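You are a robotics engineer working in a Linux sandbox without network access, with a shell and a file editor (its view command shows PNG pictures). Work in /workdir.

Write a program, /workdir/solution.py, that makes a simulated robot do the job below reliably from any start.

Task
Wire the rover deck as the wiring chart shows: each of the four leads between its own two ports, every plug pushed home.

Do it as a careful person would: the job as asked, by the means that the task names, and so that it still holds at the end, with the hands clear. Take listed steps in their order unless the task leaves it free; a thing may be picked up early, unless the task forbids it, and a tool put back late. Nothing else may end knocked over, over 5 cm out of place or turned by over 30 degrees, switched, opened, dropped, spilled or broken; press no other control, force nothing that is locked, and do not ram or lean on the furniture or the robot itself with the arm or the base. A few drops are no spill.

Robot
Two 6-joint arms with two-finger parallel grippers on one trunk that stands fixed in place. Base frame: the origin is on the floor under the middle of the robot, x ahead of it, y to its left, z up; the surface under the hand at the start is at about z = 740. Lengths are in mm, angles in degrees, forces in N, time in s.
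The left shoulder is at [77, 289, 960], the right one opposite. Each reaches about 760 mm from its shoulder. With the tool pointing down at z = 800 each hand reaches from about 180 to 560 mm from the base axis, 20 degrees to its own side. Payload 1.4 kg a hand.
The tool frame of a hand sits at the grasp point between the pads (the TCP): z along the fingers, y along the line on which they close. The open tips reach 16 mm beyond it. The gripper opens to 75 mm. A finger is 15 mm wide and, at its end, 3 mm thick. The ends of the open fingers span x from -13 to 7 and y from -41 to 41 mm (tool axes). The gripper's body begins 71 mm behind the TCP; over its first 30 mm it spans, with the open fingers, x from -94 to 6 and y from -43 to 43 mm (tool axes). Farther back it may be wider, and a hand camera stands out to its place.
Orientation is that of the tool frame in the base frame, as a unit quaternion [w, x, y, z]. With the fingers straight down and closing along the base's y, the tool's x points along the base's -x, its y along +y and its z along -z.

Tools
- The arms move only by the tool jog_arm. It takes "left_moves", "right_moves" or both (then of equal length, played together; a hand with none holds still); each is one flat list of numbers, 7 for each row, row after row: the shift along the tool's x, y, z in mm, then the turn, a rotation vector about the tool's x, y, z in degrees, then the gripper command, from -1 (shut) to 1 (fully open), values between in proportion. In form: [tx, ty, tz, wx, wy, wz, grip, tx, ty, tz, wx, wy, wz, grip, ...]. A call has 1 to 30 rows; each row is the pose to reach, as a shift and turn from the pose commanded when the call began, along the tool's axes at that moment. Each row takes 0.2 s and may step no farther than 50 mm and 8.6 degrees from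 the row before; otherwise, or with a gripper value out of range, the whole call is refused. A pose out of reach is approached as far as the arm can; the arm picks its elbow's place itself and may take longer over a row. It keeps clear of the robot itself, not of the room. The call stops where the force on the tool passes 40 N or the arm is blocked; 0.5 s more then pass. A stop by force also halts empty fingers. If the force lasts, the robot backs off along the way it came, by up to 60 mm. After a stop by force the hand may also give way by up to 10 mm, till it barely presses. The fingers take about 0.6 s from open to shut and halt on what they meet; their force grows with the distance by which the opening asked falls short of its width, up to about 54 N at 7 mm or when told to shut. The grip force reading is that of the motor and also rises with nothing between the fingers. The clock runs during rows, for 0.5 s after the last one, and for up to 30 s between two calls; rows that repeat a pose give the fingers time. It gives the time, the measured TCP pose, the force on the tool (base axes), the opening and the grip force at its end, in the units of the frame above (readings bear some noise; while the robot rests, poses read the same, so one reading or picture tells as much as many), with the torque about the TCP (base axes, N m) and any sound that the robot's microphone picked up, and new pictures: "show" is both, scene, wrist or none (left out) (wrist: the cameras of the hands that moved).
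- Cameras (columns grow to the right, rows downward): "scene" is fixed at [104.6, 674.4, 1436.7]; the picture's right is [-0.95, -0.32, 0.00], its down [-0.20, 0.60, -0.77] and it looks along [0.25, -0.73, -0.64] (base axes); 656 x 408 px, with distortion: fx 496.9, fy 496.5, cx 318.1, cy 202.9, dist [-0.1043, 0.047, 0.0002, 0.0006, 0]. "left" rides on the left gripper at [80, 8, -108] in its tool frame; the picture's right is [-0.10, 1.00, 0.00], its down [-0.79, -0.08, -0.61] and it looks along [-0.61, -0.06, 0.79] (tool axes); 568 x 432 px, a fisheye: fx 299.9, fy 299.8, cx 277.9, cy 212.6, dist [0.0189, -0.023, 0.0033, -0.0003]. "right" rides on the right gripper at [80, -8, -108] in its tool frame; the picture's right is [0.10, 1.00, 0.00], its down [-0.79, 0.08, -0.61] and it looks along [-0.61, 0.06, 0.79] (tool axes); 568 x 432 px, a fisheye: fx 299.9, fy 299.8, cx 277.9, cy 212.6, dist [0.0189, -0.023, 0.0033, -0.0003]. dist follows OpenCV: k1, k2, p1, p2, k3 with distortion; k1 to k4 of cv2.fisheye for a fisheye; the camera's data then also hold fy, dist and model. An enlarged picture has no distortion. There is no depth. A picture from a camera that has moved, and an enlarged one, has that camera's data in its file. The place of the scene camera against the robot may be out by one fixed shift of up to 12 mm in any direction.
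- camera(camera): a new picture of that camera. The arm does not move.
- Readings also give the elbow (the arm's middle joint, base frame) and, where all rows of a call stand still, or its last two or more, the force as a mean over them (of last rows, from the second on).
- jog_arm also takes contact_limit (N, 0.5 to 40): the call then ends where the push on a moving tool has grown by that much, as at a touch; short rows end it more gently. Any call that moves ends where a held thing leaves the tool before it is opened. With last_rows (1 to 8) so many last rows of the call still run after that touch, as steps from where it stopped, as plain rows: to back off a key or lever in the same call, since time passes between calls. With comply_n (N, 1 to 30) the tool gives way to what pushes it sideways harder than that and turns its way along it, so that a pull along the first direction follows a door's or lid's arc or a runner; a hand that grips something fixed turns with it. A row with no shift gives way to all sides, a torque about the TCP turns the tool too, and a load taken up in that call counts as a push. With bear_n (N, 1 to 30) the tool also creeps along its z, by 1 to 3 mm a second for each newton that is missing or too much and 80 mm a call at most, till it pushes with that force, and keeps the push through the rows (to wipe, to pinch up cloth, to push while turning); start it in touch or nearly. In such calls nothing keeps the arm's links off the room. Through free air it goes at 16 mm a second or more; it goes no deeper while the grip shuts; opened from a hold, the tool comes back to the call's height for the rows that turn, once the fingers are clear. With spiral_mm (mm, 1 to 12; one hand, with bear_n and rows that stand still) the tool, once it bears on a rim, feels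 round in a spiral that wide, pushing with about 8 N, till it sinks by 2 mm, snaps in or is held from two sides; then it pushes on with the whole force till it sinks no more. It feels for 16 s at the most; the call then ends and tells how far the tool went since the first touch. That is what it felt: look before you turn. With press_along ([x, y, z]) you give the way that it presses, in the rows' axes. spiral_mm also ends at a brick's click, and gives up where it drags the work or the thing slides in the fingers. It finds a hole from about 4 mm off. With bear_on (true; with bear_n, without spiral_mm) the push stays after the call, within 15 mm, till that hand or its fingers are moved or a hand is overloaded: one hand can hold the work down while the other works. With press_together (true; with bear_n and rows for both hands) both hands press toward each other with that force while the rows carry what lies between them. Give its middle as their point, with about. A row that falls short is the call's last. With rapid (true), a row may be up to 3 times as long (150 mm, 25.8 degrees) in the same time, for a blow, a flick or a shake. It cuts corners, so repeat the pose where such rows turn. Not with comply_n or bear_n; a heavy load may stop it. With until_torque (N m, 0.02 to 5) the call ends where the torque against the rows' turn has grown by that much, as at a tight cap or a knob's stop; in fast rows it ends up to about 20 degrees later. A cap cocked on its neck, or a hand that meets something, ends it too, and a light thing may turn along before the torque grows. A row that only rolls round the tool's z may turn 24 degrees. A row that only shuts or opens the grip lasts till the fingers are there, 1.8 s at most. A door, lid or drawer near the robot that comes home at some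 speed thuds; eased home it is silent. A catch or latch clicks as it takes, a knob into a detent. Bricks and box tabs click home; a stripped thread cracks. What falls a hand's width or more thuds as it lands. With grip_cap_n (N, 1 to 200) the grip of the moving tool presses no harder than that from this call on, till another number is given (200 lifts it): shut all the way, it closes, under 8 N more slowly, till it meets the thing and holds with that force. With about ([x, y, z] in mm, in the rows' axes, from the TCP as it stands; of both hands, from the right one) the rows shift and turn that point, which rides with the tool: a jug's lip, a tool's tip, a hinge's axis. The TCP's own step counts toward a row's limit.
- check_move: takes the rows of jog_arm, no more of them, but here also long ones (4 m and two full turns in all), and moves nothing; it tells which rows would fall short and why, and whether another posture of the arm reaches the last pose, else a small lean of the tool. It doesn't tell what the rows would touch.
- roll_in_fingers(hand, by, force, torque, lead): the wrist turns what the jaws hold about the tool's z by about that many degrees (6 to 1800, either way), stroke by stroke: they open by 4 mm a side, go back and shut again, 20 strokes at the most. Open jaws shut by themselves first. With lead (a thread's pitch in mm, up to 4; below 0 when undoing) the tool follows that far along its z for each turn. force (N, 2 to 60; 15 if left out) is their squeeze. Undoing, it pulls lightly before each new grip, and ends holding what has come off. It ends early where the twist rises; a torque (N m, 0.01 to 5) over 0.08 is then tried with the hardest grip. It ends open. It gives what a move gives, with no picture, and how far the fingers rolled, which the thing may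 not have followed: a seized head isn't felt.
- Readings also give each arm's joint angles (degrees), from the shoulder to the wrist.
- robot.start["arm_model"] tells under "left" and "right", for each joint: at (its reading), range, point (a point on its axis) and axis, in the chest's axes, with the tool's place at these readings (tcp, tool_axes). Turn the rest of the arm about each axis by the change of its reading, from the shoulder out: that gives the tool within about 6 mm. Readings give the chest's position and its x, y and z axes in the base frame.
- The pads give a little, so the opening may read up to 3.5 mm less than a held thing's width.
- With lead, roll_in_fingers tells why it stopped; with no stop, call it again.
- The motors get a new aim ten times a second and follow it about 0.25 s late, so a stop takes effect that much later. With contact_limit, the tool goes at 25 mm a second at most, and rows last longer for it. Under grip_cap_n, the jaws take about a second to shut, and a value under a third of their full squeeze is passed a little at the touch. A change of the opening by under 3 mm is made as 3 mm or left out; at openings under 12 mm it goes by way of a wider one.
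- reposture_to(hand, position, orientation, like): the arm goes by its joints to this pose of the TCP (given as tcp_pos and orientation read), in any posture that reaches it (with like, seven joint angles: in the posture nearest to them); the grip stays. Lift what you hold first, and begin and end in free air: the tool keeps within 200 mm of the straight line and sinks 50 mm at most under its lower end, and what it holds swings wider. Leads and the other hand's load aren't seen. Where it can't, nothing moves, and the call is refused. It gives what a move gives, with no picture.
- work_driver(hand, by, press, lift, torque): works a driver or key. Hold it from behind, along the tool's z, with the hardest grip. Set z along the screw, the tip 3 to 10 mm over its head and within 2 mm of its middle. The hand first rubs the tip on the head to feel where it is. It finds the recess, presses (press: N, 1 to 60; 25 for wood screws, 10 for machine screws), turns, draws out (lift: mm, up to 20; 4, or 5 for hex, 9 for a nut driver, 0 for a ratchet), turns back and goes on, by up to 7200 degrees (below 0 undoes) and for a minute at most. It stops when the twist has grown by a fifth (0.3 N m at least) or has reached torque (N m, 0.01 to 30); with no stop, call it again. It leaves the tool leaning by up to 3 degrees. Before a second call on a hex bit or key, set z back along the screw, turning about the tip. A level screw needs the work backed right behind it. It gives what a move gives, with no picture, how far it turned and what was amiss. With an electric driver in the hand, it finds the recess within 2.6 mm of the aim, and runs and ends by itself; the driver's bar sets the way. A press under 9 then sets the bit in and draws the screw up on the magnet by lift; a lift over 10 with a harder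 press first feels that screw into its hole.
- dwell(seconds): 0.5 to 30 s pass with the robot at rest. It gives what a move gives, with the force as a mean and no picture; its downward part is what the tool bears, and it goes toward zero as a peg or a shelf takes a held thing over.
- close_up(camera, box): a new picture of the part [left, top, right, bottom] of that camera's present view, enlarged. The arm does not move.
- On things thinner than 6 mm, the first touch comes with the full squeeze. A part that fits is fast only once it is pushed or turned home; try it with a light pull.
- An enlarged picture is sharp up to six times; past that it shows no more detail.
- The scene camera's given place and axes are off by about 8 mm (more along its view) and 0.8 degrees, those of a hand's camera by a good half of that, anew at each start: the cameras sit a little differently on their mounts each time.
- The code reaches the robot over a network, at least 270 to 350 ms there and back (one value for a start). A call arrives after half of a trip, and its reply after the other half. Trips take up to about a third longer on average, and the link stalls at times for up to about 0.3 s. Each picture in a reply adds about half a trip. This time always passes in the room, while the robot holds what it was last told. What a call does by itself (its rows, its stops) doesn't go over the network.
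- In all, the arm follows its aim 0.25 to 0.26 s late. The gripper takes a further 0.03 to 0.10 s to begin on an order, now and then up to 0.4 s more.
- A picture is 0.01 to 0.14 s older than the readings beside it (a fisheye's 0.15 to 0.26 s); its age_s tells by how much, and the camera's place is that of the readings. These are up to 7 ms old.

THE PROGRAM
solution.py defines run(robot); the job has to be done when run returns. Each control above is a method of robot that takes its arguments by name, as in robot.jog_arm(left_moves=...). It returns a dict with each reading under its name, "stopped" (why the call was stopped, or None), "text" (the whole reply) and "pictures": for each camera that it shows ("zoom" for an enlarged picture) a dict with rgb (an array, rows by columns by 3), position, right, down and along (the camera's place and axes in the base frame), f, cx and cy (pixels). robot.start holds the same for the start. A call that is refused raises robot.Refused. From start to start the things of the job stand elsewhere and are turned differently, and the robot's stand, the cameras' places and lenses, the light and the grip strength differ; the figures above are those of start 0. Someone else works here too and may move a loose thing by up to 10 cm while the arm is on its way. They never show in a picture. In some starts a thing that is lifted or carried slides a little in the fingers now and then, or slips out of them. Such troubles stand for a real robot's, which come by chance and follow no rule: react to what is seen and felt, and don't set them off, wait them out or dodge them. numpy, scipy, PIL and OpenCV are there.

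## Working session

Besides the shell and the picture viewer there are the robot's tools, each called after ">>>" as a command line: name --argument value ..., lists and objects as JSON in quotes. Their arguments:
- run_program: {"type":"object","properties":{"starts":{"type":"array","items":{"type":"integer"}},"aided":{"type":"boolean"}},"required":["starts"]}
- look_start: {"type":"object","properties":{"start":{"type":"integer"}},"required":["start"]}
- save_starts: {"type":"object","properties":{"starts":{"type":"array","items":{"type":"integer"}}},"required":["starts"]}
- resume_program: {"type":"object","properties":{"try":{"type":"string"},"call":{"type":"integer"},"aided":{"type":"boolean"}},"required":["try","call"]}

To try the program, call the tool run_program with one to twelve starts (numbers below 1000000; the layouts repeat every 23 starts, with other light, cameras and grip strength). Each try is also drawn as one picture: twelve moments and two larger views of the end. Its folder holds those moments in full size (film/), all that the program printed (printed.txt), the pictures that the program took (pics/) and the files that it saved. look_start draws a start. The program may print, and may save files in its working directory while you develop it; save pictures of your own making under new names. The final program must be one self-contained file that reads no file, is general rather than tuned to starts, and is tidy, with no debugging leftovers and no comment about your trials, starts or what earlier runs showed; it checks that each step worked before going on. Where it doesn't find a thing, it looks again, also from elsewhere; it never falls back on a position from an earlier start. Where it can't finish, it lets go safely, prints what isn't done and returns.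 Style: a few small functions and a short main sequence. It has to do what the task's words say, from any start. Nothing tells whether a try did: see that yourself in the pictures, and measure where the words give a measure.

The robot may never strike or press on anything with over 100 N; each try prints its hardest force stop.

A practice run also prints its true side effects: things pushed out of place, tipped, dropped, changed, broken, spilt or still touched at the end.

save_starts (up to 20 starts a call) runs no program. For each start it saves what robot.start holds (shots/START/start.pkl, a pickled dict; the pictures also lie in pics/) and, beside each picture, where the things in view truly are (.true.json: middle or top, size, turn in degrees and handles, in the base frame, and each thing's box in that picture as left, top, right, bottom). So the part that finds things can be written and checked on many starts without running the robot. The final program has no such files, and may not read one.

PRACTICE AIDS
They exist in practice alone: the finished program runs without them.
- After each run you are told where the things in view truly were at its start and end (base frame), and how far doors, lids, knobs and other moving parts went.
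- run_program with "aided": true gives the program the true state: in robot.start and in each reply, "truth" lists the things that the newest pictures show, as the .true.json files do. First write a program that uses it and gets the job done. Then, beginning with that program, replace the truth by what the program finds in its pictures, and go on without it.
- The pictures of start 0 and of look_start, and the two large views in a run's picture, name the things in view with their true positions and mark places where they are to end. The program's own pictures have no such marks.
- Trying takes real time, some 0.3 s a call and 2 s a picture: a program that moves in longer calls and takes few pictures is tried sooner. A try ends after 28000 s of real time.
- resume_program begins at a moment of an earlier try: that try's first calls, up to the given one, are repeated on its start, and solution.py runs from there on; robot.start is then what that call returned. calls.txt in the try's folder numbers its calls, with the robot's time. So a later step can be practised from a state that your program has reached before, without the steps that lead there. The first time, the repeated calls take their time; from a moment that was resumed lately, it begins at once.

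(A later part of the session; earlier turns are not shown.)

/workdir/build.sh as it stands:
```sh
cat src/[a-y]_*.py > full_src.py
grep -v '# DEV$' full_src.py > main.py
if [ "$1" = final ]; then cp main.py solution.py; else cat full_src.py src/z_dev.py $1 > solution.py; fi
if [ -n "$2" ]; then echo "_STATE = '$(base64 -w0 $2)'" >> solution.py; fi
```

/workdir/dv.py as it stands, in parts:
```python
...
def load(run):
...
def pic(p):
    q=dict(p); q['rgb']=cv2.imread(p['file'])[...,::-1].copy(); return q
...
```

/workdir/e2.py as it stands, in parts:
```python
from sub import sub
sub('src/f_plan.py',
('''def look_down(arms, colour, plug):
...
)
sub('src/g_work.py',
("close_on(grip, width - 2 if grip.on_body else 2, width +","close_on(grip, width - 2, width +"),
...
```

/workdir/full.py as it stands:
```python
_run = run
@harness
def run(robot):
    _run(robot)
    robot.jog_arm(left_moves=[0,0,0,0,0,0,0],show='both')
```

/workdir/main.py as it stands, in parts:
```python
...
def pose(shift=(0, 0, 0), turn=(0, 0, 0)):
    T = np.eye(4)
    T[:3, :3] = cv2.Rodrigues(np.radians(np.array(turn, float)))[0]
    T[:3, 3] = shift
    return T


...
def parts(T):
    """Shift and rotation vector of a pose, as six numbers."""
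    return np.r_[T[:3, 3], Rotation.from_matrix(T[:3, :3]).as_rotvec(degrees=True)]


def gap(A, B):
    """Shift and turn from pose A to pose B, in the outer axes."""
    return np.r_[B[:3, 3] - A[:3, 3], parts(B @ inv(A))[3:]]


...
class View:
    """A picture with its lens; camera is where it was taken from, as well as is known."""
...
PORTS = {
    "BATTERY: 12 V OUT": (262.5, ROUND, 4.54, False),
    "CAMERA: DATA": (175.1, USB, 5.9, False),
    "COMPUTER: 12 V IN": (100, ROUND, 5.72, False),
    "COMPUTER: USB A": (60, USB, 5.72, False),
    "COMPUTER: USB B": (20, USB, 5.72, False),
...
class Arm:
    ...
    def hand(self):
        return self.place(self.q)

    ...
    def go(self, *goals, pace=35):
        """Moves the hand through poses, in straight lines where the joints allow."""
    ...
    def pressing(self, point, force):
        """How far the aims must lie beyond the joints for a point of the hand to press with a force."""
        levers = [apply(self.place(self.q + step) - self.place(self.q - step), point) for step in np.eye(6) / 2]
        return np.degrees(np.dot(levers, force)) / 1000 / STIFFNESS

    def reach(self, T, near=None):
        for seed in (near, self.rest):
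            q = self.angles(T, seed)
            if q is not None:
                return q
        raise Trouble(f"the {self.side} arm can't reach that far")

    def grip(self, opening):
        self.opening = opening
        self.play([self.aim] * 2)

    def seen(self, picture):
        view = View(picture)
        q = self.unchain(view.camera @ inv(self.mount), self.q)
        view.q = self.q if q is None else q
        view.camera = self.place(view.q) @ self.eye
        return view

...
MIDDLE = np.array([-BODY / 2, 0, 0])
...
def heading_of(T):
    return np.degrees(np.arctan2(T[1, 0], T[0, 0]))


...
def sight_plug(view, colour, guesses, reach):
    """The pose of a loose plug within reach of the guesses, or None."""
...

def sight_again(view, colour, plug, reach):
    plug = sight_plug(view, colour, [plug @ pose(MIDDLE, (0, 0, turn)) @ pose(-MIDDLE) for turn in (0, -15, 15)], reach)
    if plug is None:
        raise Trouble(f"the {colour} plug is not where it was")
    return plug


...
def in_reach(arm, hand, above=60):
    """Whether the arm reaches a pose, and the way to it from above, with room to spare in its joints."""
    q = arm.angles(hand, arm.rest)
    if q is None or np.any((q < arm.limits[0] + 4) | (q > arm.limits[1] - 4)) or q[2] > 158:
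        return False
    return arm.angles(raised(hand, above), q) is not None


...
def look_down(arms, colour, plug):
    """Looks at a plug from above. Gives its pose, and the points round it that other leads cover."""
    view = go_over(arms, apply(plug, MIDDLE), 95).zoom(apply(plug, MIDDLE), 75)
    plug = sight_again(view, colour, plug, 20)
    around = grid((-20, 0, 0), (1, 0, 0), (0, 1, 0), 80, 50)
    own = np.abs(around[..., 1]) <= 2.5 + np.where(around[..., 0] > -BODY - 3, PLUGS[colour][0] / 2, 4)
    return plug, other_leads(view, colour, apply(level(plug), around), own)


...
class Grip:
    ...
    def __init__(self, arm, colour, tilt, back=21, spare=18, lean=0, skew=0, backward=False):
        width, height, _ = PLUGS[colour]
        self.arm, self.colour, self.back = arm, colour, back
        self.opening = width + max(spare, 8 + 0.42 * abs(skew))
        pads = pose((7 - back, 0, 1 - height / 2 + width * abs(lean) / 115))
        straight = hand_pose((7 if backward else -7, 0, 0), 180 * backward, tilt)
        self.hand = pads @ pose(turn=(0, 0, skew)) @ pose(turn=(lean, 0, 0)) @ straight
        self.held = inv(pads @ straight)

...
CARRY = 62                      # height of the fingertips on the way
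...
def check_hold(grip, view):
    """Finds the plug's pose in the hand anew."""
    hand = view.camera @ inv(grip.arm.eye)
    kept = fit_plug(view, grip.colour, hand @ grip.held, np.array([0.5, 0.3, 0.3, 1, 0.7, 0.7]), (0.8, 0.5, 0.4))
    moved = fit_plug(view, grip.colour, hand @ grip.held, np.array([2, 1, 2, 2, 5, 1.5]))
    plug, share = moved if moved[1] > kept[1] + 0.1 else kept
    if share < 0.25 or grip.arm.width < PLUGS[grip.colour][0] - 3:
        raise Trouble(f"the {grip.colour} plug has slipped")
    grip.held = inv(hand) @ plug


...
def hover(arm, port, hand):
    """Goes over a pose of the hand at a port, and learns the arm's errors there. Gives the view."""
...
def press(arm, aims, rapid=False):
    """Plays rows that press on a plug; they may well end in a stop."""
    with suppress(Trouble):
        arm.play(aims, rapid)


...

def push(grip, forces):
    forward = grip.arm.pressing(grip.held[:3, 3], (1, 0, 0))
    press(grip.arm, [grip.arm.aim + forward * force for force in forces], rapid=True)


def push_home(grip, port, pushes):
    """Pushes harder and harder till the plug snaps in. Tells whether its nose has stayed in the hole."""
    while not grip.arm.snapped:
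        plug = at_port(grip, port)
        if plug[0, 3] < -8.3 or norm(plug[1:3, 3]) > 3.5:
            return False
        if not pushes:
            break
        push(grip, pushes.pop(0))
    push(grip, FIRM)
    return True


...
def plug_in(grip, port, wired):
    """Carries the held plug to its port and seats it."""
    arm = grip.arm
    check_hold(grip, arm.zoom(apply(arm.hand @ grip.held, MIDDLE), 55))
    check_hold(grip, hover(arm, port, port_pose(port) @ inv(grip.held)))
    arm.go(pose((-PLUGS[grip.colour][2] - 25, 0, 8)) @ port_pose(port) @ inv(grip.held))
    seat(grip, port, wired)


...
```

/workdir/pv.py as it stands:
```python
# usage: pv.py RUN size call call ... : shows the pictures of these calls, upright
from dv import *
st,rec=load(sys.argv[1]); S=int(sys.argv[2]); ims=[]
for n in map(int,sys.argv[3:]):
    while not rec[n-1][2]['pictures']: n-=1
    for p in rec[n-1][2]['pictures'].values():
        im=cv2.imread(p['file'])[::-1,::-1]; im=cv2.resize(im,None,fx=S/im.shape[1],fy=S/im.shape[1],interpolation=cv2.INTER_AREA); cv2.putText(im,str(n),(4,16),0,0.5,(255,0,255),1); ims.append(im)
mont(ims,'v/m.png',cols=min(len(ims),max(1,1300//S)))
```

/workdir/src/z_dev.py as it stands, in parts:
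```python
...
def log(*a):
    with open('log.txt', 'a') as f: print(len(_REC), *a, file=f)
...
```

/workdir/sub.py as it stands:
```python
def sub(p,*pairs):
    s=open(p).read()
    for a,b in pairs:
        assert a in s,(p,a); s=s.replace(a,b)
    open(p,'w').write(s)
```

View /workdir/v/m.png

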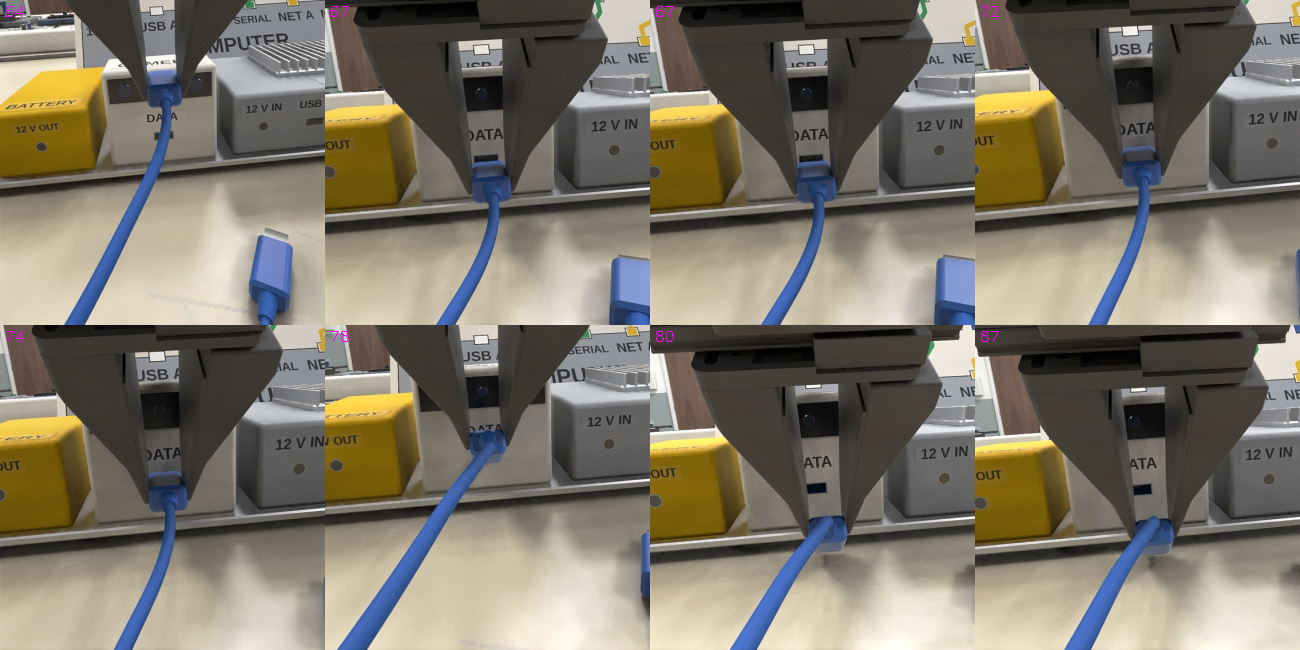

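```bash
cd /workdir && cat > t24.py <<'E'
import glob,re,numpy as np
np.set_printoptions(precision=1,suppress=True,linewidth=200)
def nums(s): return [float(x) for x in re.findall(r'-?\d+\.\d*',s)]
S={};rel=[]
for d in sorted(glob.glob('runs/03[0-9]_*')):
    L=[l for l in open(d+'/log.txt')]; sh=[];port=None;k=0
    for i,l in enumerate(L):
        w=l.split()
        if len(w)<2: continue
        if w[1] in('JOB','RESEAT'): port=' '.join(w[2:4])+w[4][:3] if w[1]=='JOB' else 'RESEAT'; sh=[];k=0
        if w[1]=='held':
            sh.append(float(w[2]))
            if sh[-1]<0.55: rel.append((d[5:],w[0],port[:12],sh[-3:]))
        if w[1]=='at':
            n=nums(l)[:6]
            nxt=[x for x in L[i+1:i+4] if ' push' in x]
            if n[0]>-8.3 and nxt and int(nxt[0].split()[0])==int(w[0])+1 and port!='RESEAT':
                S.setdefault((port,k),[]).append((n,'snap' in nxt[0],d[5:])); k+=1
for key in sorted(S):
    ok=np.array([n for n,s,d in S[key] if s]); bad=[(n,d) for n,s,d in S[key] if not s]
    print(key,len(ok),ok.mean(0) if len(ok) else '',ok.std(0) if len(ok) else '')
    for n,d in bad: print('      no',np.array(n),d)
for r in rel: print(*r)
E
python3 t24.py
```

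```text
('blue CAMERA:DAT', 0) 8 [-4.7 -0.   0.7 -0.   0.8 -0.7] [0.9 0.2 0.1 0.3 0.4 0.3]
      no [-6.4  0.2  0.6 -0.8  0.5 -0.5] 030_start15
      no [-3.9  0.   0.6 -0.4  0.3 -0.1] 030_start19
      no [-6.2  0.2  1.2 -0.3  2.1 -0.2] 030_start2
      no [-4.6 -0.2  0.6 -0.1  0.7 -0.2] 030_start21
      no [-4.   0.2  0.6 -0.2  0.2 -0. ] 030_start3
      no [-6.9 -0.4  1.1  0.5  3.1  0.3] 030_start5
      no [-0.1 -0.1 -0.3 -0.9 -0.3 -0.9] 030_start5
      no [-2.   0.   0.3 -0.7  0.2 -0.6] 030_start6
      no [-6.5 -0.2  0.7  1.   1.1 -0.4] 034_start30
      no [-5.8 -0.1  0.8 -0.   2.1 -0.4] 034_start32
      no [-6.   0.   1.  -0.4  2.1 -0.3] 034_start32
      no [-5.   0.3  0.4 -0.6 -0.6 -0.7] 034_start33
      no [-7.3 -0.2  0.9  0.6  2.3 -0.6] 034_start34
      no [-5.4  0.4  0.7 -0.2  1.  -0.7] 034_start40
('blue CAMERA:DAT', 1) 7 [-3.8  0.1  0.6 -0.5  0.7 -0.5] [2.3 0.2 0.4 0.3 1.1 0.3]
      no [-3.1  0.1  0.5 -0.7  0.1 -0.4] 030_start19
      no [-3.8 -0.   0.6 -0.3  0.1 -0.4] 030_start3
      no [-5.  -0.2  0.8  0.2  2.6  0.1] 030_start5
      no [-1.7 -0.   0.4 -0.6  0.1 -0.4] 030_start6
      no [-6.3 -0.2  0.7  1.1  1.2 -0.1] 034_start30
      no [-5.2 -0.1  0.8 -0.1  2.1 -0.1] 034_start32
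      no [-5.1 -0.2  0.7  0.4  2.  -0.2] 034_start34
('blue CAMERA:DAT', 2) 2 [-4.4 -0.1  0.8 -0.7  2.   0.1] [0.8 0.  0.1 0.4 1.  0.1]
      no [-3.5  0.1  0.5 -1.1  0.6 -0.2] 030_start19
      no [-3.6 -0.1  0.5 -0.7  0.4 -0.8] 030_start3
      no [-4.9 -0.3  1.6 -0.4  9.8  0.8] 030_start5
      no [-6.1 -0.1  1.  -0.3  2.2  0.4] 034_start30
      no [-5.3 -0.1  0.9 -0.3  2.6  0.2] 034_start32
('blue CAMERA:DAT', 3) 2 [-3.   0.1  0.8 -1.2  2.8 -0.5] [1.1 0.  0.1 0.4 0.4 0.1]
      no [-2.4 -0.5  0.9 -1.2  4.3 -1.7] 030_start3
      no [-4.1 -2.7 -1.4 -1.4 -5.  -1.6] 034_start32
('blue CAMERA:DAT', 4) 0  
      no [-2.1 -0.6  0.8 -1.1  4.1 -2.3] 030_start3
      no [-0.9  2.2  1.5 -0.2 -1.9 -0.3] 034_start32
('blue CAMERA:DAT', 5) 0  
      no [-2.6 -0.5  0.9 -0.8  4.  -2.4] 030_start3
('blue CAMERA:DAT', 6) 0  
      no [-2.8 -0.8  0.9 -0.8  4.3 -3.7] 030_start3
('blue COMPUTER:USB', 0) 16 [-5.2 -0.3  0.6  0.3  1.  -0.8] [0.6 0.3 0.2 0.4 0.6 0.5]
('green COMPUTER:SER', 0) 8 [-5.2  0.1  0.4 -0.5  0.   0.6] [0.3 0.2 0.1 0.4 0.2 0.2]
      no [-5.5 -0.   0.3  0.1 -0.6  0.5] 030_start15
      no [-6.6  0.2  0.6  0.1  0.6 -0.2] 030_start3
      no [-6.2  0.3  0.6 -0.8  0.1  0.8] 030_start4
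      no [-5.6 -0.1  0.5  0.4  0.2  0.4] 030_start5
      no [-6.   0.1  0.5 -0.5 -0.1  0.4] 030_start6
      no [-5.8 -0.1  0.5 -0.2  0.6  0.4] 034_start30
      no [-6.4  0.2  0.6 -0.3  0.3  0.4] 034_start37
      no [-5.7  0.1  0.3 -0.2 -0.2  0.5] 034_start40
      no [-5.8 -0.   0.5 -1.   0.4  0.2] 034_start43
('green COMPUTER:SER', 1) 9 [-4.9  0.1  0.5 -0.3  0.   0.3] [0.3 0.1 0.1 0.5 0.4 0.2]
('green DRIVER:SER', 0) 12 [-4.6 -0.1  0.5 -0.1 -0.5  0. ] [0.9 0.2 0.2 0.3 0.4 0.3]
      no [-5.6 -0.3  0.5 -0.2 -0.5 -0.1] 030_start1
      no [-5.1 -0.1  0.5 -0.5  0.4 -0. ] 030_start21
      no [-5.3 -0.3  0.4 -0.1 -0.4  0.2] 030_start3
      no [-6.1 -0.3  0.6 -0.3  0.3 -0.5] 034_start31
      no [-5.4  0.5  0.8 -0.2  0.4 -0.2] 034_start35
      no [-5.5  0.3  0.4 -0.4 -1.   0.2] 034_start40
      no [-5.9 -0.1  0.5 -0.3 -0.1  0.6] 036_start32
('green DRIVER:SER', 1) 7 [-4.1 -0.1  0.5 -0.3 -0.5  0.1] [0.8 0.3 0.1 0.2 0.6 0.3]
('red BATTERY:12', 0) 11 [-6.8 -0.1  1.1 -0.2  1.  -0.4] [0.7 0.5 0.3 0.4 0.4 0.4]
      no [-6.1 -2.8  1.1 -0.2  1.1  0. ] 030_start3
('red BATTERY:12', 1) 0  
      no [-4.1 -2.6  1.3 -0.4  0.7 -0.1] 030_start3
('red BATTERY:12', 2) 1 [-3.2 -2.5  1.5 -0.  -0.4 -0.7] [0. 0. 0. 0. 0. 0.]
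('red COMPUTER:12', 0) 11 [-5.4 -0.5  0.8  0.6  0.5 -0.4] [0.9 0.4 0.1 0.4 0.5 0.2]
('yellow COMPUTER:NET', 0) 16 [-4.9 -0.2  0.6 -0.4  1.1  0.6] [0.8 0.2 0.1 0.3 0.3 0.3]
      no [-5.4 -0.4  0.6 -0.6  1.7  0.6] 034_start31
      no [-5.4 -0.2  0.6 -0.3  1.8  0.8] 034_start35
('yellow COMPUTER:NET', 1) 2 [-4.5 -0.3  0.6 -0.3  1.8  0.6] [0.  0.1 0.  0.2 0.2 0.1]
('yellow SCANNER:NET', 0) 10 [-3.4  0.3  0.2  0.1  0.1  0.4] [1.  0.3 0.2 0.2 0.3 0.4]
      no [-5.4  0.6  0.1  1.3 -1.7 -0.3] 030_start1
      no [-3.8  0.6  0.2  0.2  0.2  0.8] 030_start21
      no [-5.2 -0.1  0.3  1.2  0.2  0.9] 030_start3
      no [-4.2  0.3  0.3 -0.2  0.1 -0.1] 030_start4
      no [-3.5 -0.1  0.1  0.3 -0.1  0.7] 032_start5
      no [-4.4  0.1  0.4 -0.2  0.6 -0.2] 034_start30
      no [-2.5  0.2  0.   0.5  0.5 -0. ] 034_start35
      no [-3.9  0.4  0.6  0.2  0.8  0.5] 034_start39
      no [-4.2  0.1  0.4 -0.   0.2  0.4] 034_start41
('yellow SCANNER:NET', 1) 7 [-2.9  0.3  0.3  0.2  0.3  0.3] [0.7 0.2 0.2 0.3 0.3 0.4]
      no [-4.5  0.6  0.1  1.2 -1.7 -0.3] 030_start1
      no [-3.9 -0.   0.2  1.1 -0.1  0.7] 030_start3
('yellow SCANNER:NET', 2) 1 [-2.1  0.   0.5  1.5  1.1  0.5] [0. 0. 0. 0. 0. 0.]
030_start15 59 blue CAMERA: [0.4]
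030_start2 285 red BATTERY: [0.53]
030_start2 287 red BATTERY: [0.53, 0.52]
030_start2 313 red COMPUTER [0.5]
030_start21 292 red COMPUTER [0.54]
030_start3 100 green COMPUT [0.49]
030_start3 111 green COMPUT [0.59, 0.56, 0.53]
030_start3 219 yellow SCANN [0.48]
030_start3 293 red BATTERY: [0.56, 0.57, 0.54]
030_start3 295 red BATTERY: [0.57, 0.54, 0.5]
030_start3 297 red BATTERY: [0.54, 0.5, 0.45]
030_start4 100 blue COMPUTE [0.51]
030_start4 251 red COMPUTER [0.51]
030_start5 82 blue CAMERA: [0.9, 0.78, 0.52]
030_start5 88 blue CAMERA: [0.52, 0.87, 0.0]
033_start1 206 red BATTERY: [0.34]
033_start1 210 red BATTERY: [0.34, 0.39]
033_start1 213 red BATTERY: [0.34, 0.39, 0.38]
033_start1 224 red BATTERY: [0.57, 0.57, 0.51]
034_start31 151 blue CAMERA: [0.39]
034_start31 180 blue COMPUTE [0.51]
034_start32 78 blue CAMERA: [0.83, 0.82, 0.32]
034_start32 80 blue CAMERA: [0.82, 0.32, 0.29]
034_start32 85 blue CAMERA: [0.32, 0.29, 0.31]
034_start32 87 blue CAMERA: [0.29, 0.31, 0.3]
034_start32 92 blue CAMERA: [0.31, 0.3, 0.44]
034_start32 94 blue CAMERA: [0.3, 0.44, 0.3]
034_start32 96 blue CAMERA: [0.44, 0.3, 0.36]
034_start32 101 blue CAMERA: [0.3, 0.36, 0.33]
034_start32 103 blue CAMERA: [0.36, 0.33, 0.33]
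034_start32 105 blue CAMERA: [0.33, 0.33, 0.34]
034_start34 259 yellow SCANN [0.52]
034_start35 88 green DRIVER [0.62, 0.5]
034_start41 221 red BATTERY: [0.62, 0.54]
034_start41 247 red COMPUTER [0.5]
034_start43 260 red BATTERY: [0.45]
034_start43 262 red BATTERY: [0.45, 0.45]
037_start33 81 red BATTERY: [0.62, 0.48]
```

```bash
cd /workdir && awk '$1>=50 && $1<=82' runs/034_start43/log.txt | cut -c1-130; python3 pv.py 034_start43 325 54 58 61 64 69 71 76 78
```

```text
50 cover 0 0 9.333333333333334
50 JOB green COMPUTER: SERIAL [ -38.73 -108.03    1.95 -105.06] right 21 30 [-27.07 145.85  21.82] None
54 pick [ -40.11 -112.18    1.42    0.48   -1.19 -105.93] hand [ 1.    4.73 37.1 ]
56 pick [ -40.46 -113.73    1.87    0.24   -0.33 -105.75] hand [ 0.36  0.97 12.55]
57 down [0.23 0.26 2.67] [-0.8  1.   5. ]
58 width 11.3
60 held 0.69 [-18.2    0.08  -3.64   0.09 146.27   1.19] 11.1
63 reg 22
63 held 0.74 [-18.14   0.1   -3.58   0.39 145.99   1.14] 10.9
66 reg 20
66 held 0.72 [-18.07   0.07  -3.64   0.59 145.88   0.76] 10.9
66 at [-27.84   2.72  -2.17   0.24   1.87   1.2 ] model [-28.69   0.64  -4.25]
70 push 
71 reg 16
71 held 0.77 [-18.02   0.06  -3.75   0.68 146.03   0.93] 10.9
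71 at [-13.51   3.61   0.32  -0.09   3.55   1.69] model [-13.57   0.61  -1.91]
73 reg 19
73 held 0.77 [-17.93   0.05  -3.77   0.91 145.9    0.84] 10.9
73 at [-19.64   1.14   2.16  -0.     0.3    0.5 ] model [-20.48  -0.69   0.28]
76 push 
77 reg 16
77 held 0.70 [-17.89   0.07  -3.76   0.66 145.72   0.67] 10.9
77 at [-13.07   2.88  -1.45   0.37   2.56   0.85] model [-13.25   0.22  -3.5 ]
79 reg 18
79 held 0.83 [-17.81   0.05  -3.77   0.73 145.81   0.44] 10.9
79 at [-18.13   1.44   2.6    0.2   -0.23   0.48] model [-19.25  -0.12   0.91]
82 push 
```

View /workdir/v/m.png

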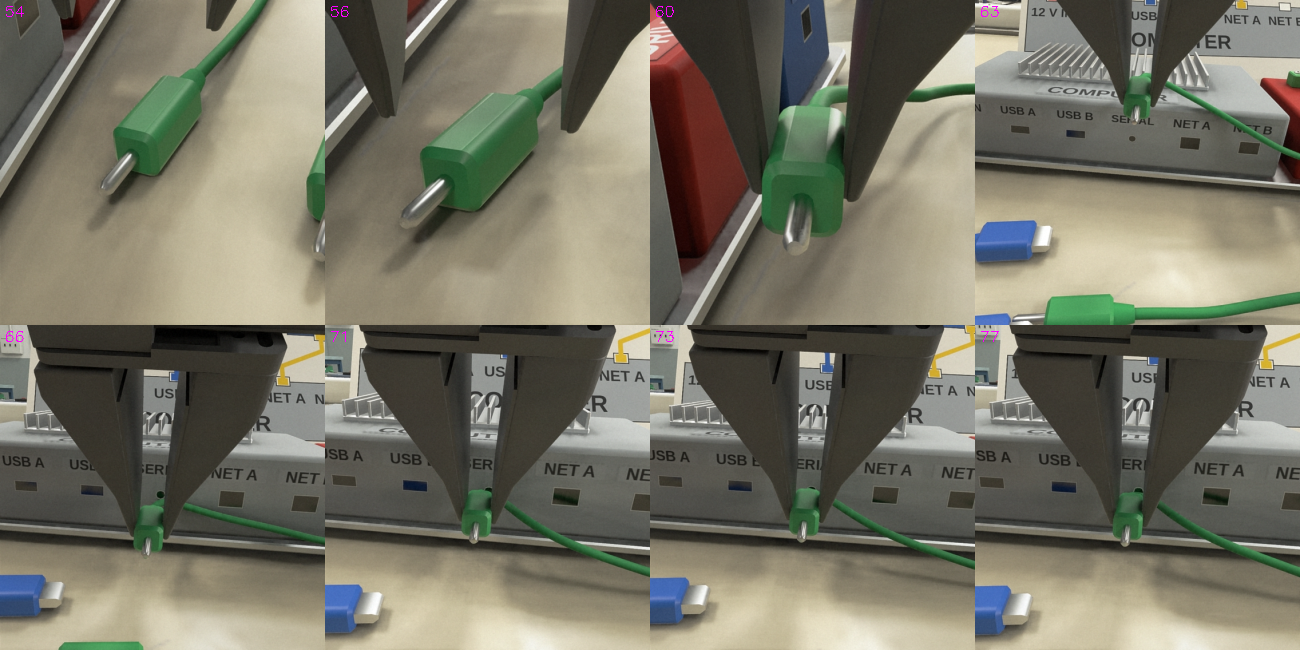

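```bash
cd /workdir && cat > e4.py <<'E'
from sub import sub
sub('src/e_plug.py',
('''def sight_again(view, colour, plug, reach):
    plug = sight_plug(view, colour, [plug @ pose(MIDDLE, (0, 0, turn)) @ pose(-MIDDLE) for turn in (0, -15, 15)], reach)
''','''def sight_again(view, colour, plug, reach, turns=(0, -15, 15)):
    plug = sight_plug(view, colour, [plug @ pose(MIDDLE, (0, 0, turn)) @ pose(-MIDDLE) for turn in turns], reach)
'''))
sub('src/f_plan.py',
("plug = sight_again(view, colour, plug, 20)","plug = sight_again(view, colour, plug, 20, (0, -15, 15, 180, 165, 195))"),
("self.arm, self.colour, self.back = arm, colour, back","self.arm, self.colour, self.back, self.best_fit = arm, colour, back, 0.5"))
sub('src/g_work.py',
('''    if share < 0.25 or grip.arm.width''','''    grip.best_fit = max(grip.best_fit, share)
    if share < grip.best_fit / 2 or grip.arm.width'''),
('''def push(grip, forces):
    forward = grip.arm.pressing(grip.held[:3, 3], (1, 0, 0))
    press(grip.arm, [grip.arm.aim + forward * force for force in forces], rapid=True)
''','''def push(grip, forces, askew=(0, 0, 0)):
    """Pushes the held plug along the port, turning it straight from how askew it stands."""
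    arm, plug = grip.arm, grip.arm.hand @ grip.held
    straight = arm.aim + arm.reach(plug @ pose(turn=-np.clip(askew, -3, 3)) @ inv(grip.held)) - arm.q
    forward = arm.pressing(grip.held[:3, 3], (1, 0, 0))
    press(arm, [straight + forward * force for force in forces], rapid=True)
'''),
("push(grip, pushes.pop(0))","push(grip, pushes.pop(0), parts(plug)[3:])"),
('''    check_hold(grip, hover(arm, port''','''    inward = arm.hand
    inward[:3, 3] = -100, inward[1, 3] + 0.6 * (PORTS[port][0] - inward[1, 3]), CARRY + 8
    if arm.hand[0, 3] < -140 and in_reach(arm, inward, 0):     # turned out there, the lead would swing over the edge
        arm.go(inward)
    check_hold(grip, hover(arm, port'''),
)
E
python3 e4.py; sh build.sh full.py; cat > t25.py <<'E'
from dv import *
from main import *
import main as M
n=0
for d in sorted(glob.glob('runs/034_*')):
    st,rec=load(d); fits=pickle.load(open(d+'/fits.pkl','rb')); seen=set()
    for k,cam,colour,guess,slack,out in fits:
        name,kw,r,t=rec[k]
        if name!='close_up' or k in seen or kw['box'][2]-kw['box'][0] not in (149,150,151): continue
        seen.add(k); v=View(pic(r['pictures']['zoom'])); v.camera=cam
        try:
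            a=sight_again(v,colour,guess,20); b=sight_again(v,colour,guess,20,(0,-15,15,180,165,195)); c=sight_again(v,colour,guess@pose(MIDDLE,(0,0,180))@pose(-MIDDLE),20,(0,-15,15,180,165,195))
        except Trouble as e: print(d,k+1,e); continue
        n+=1
        if norm(gap(a,b)[3:])>10 or norm(gap(b,c)[3:])>10: print(d,k+1,colour,heading_of(a),heading_of(b),heading_of(c))
print(n)
E
python3 t25.py
```

```text
runs/034_start43 50 green -105.03344404476947 74.9380306964648 74.9380306964648
119
```

```bash
cd /workdir && sh build.sh full.py && python3 -c "import solution"
```

```text
(no output)
```

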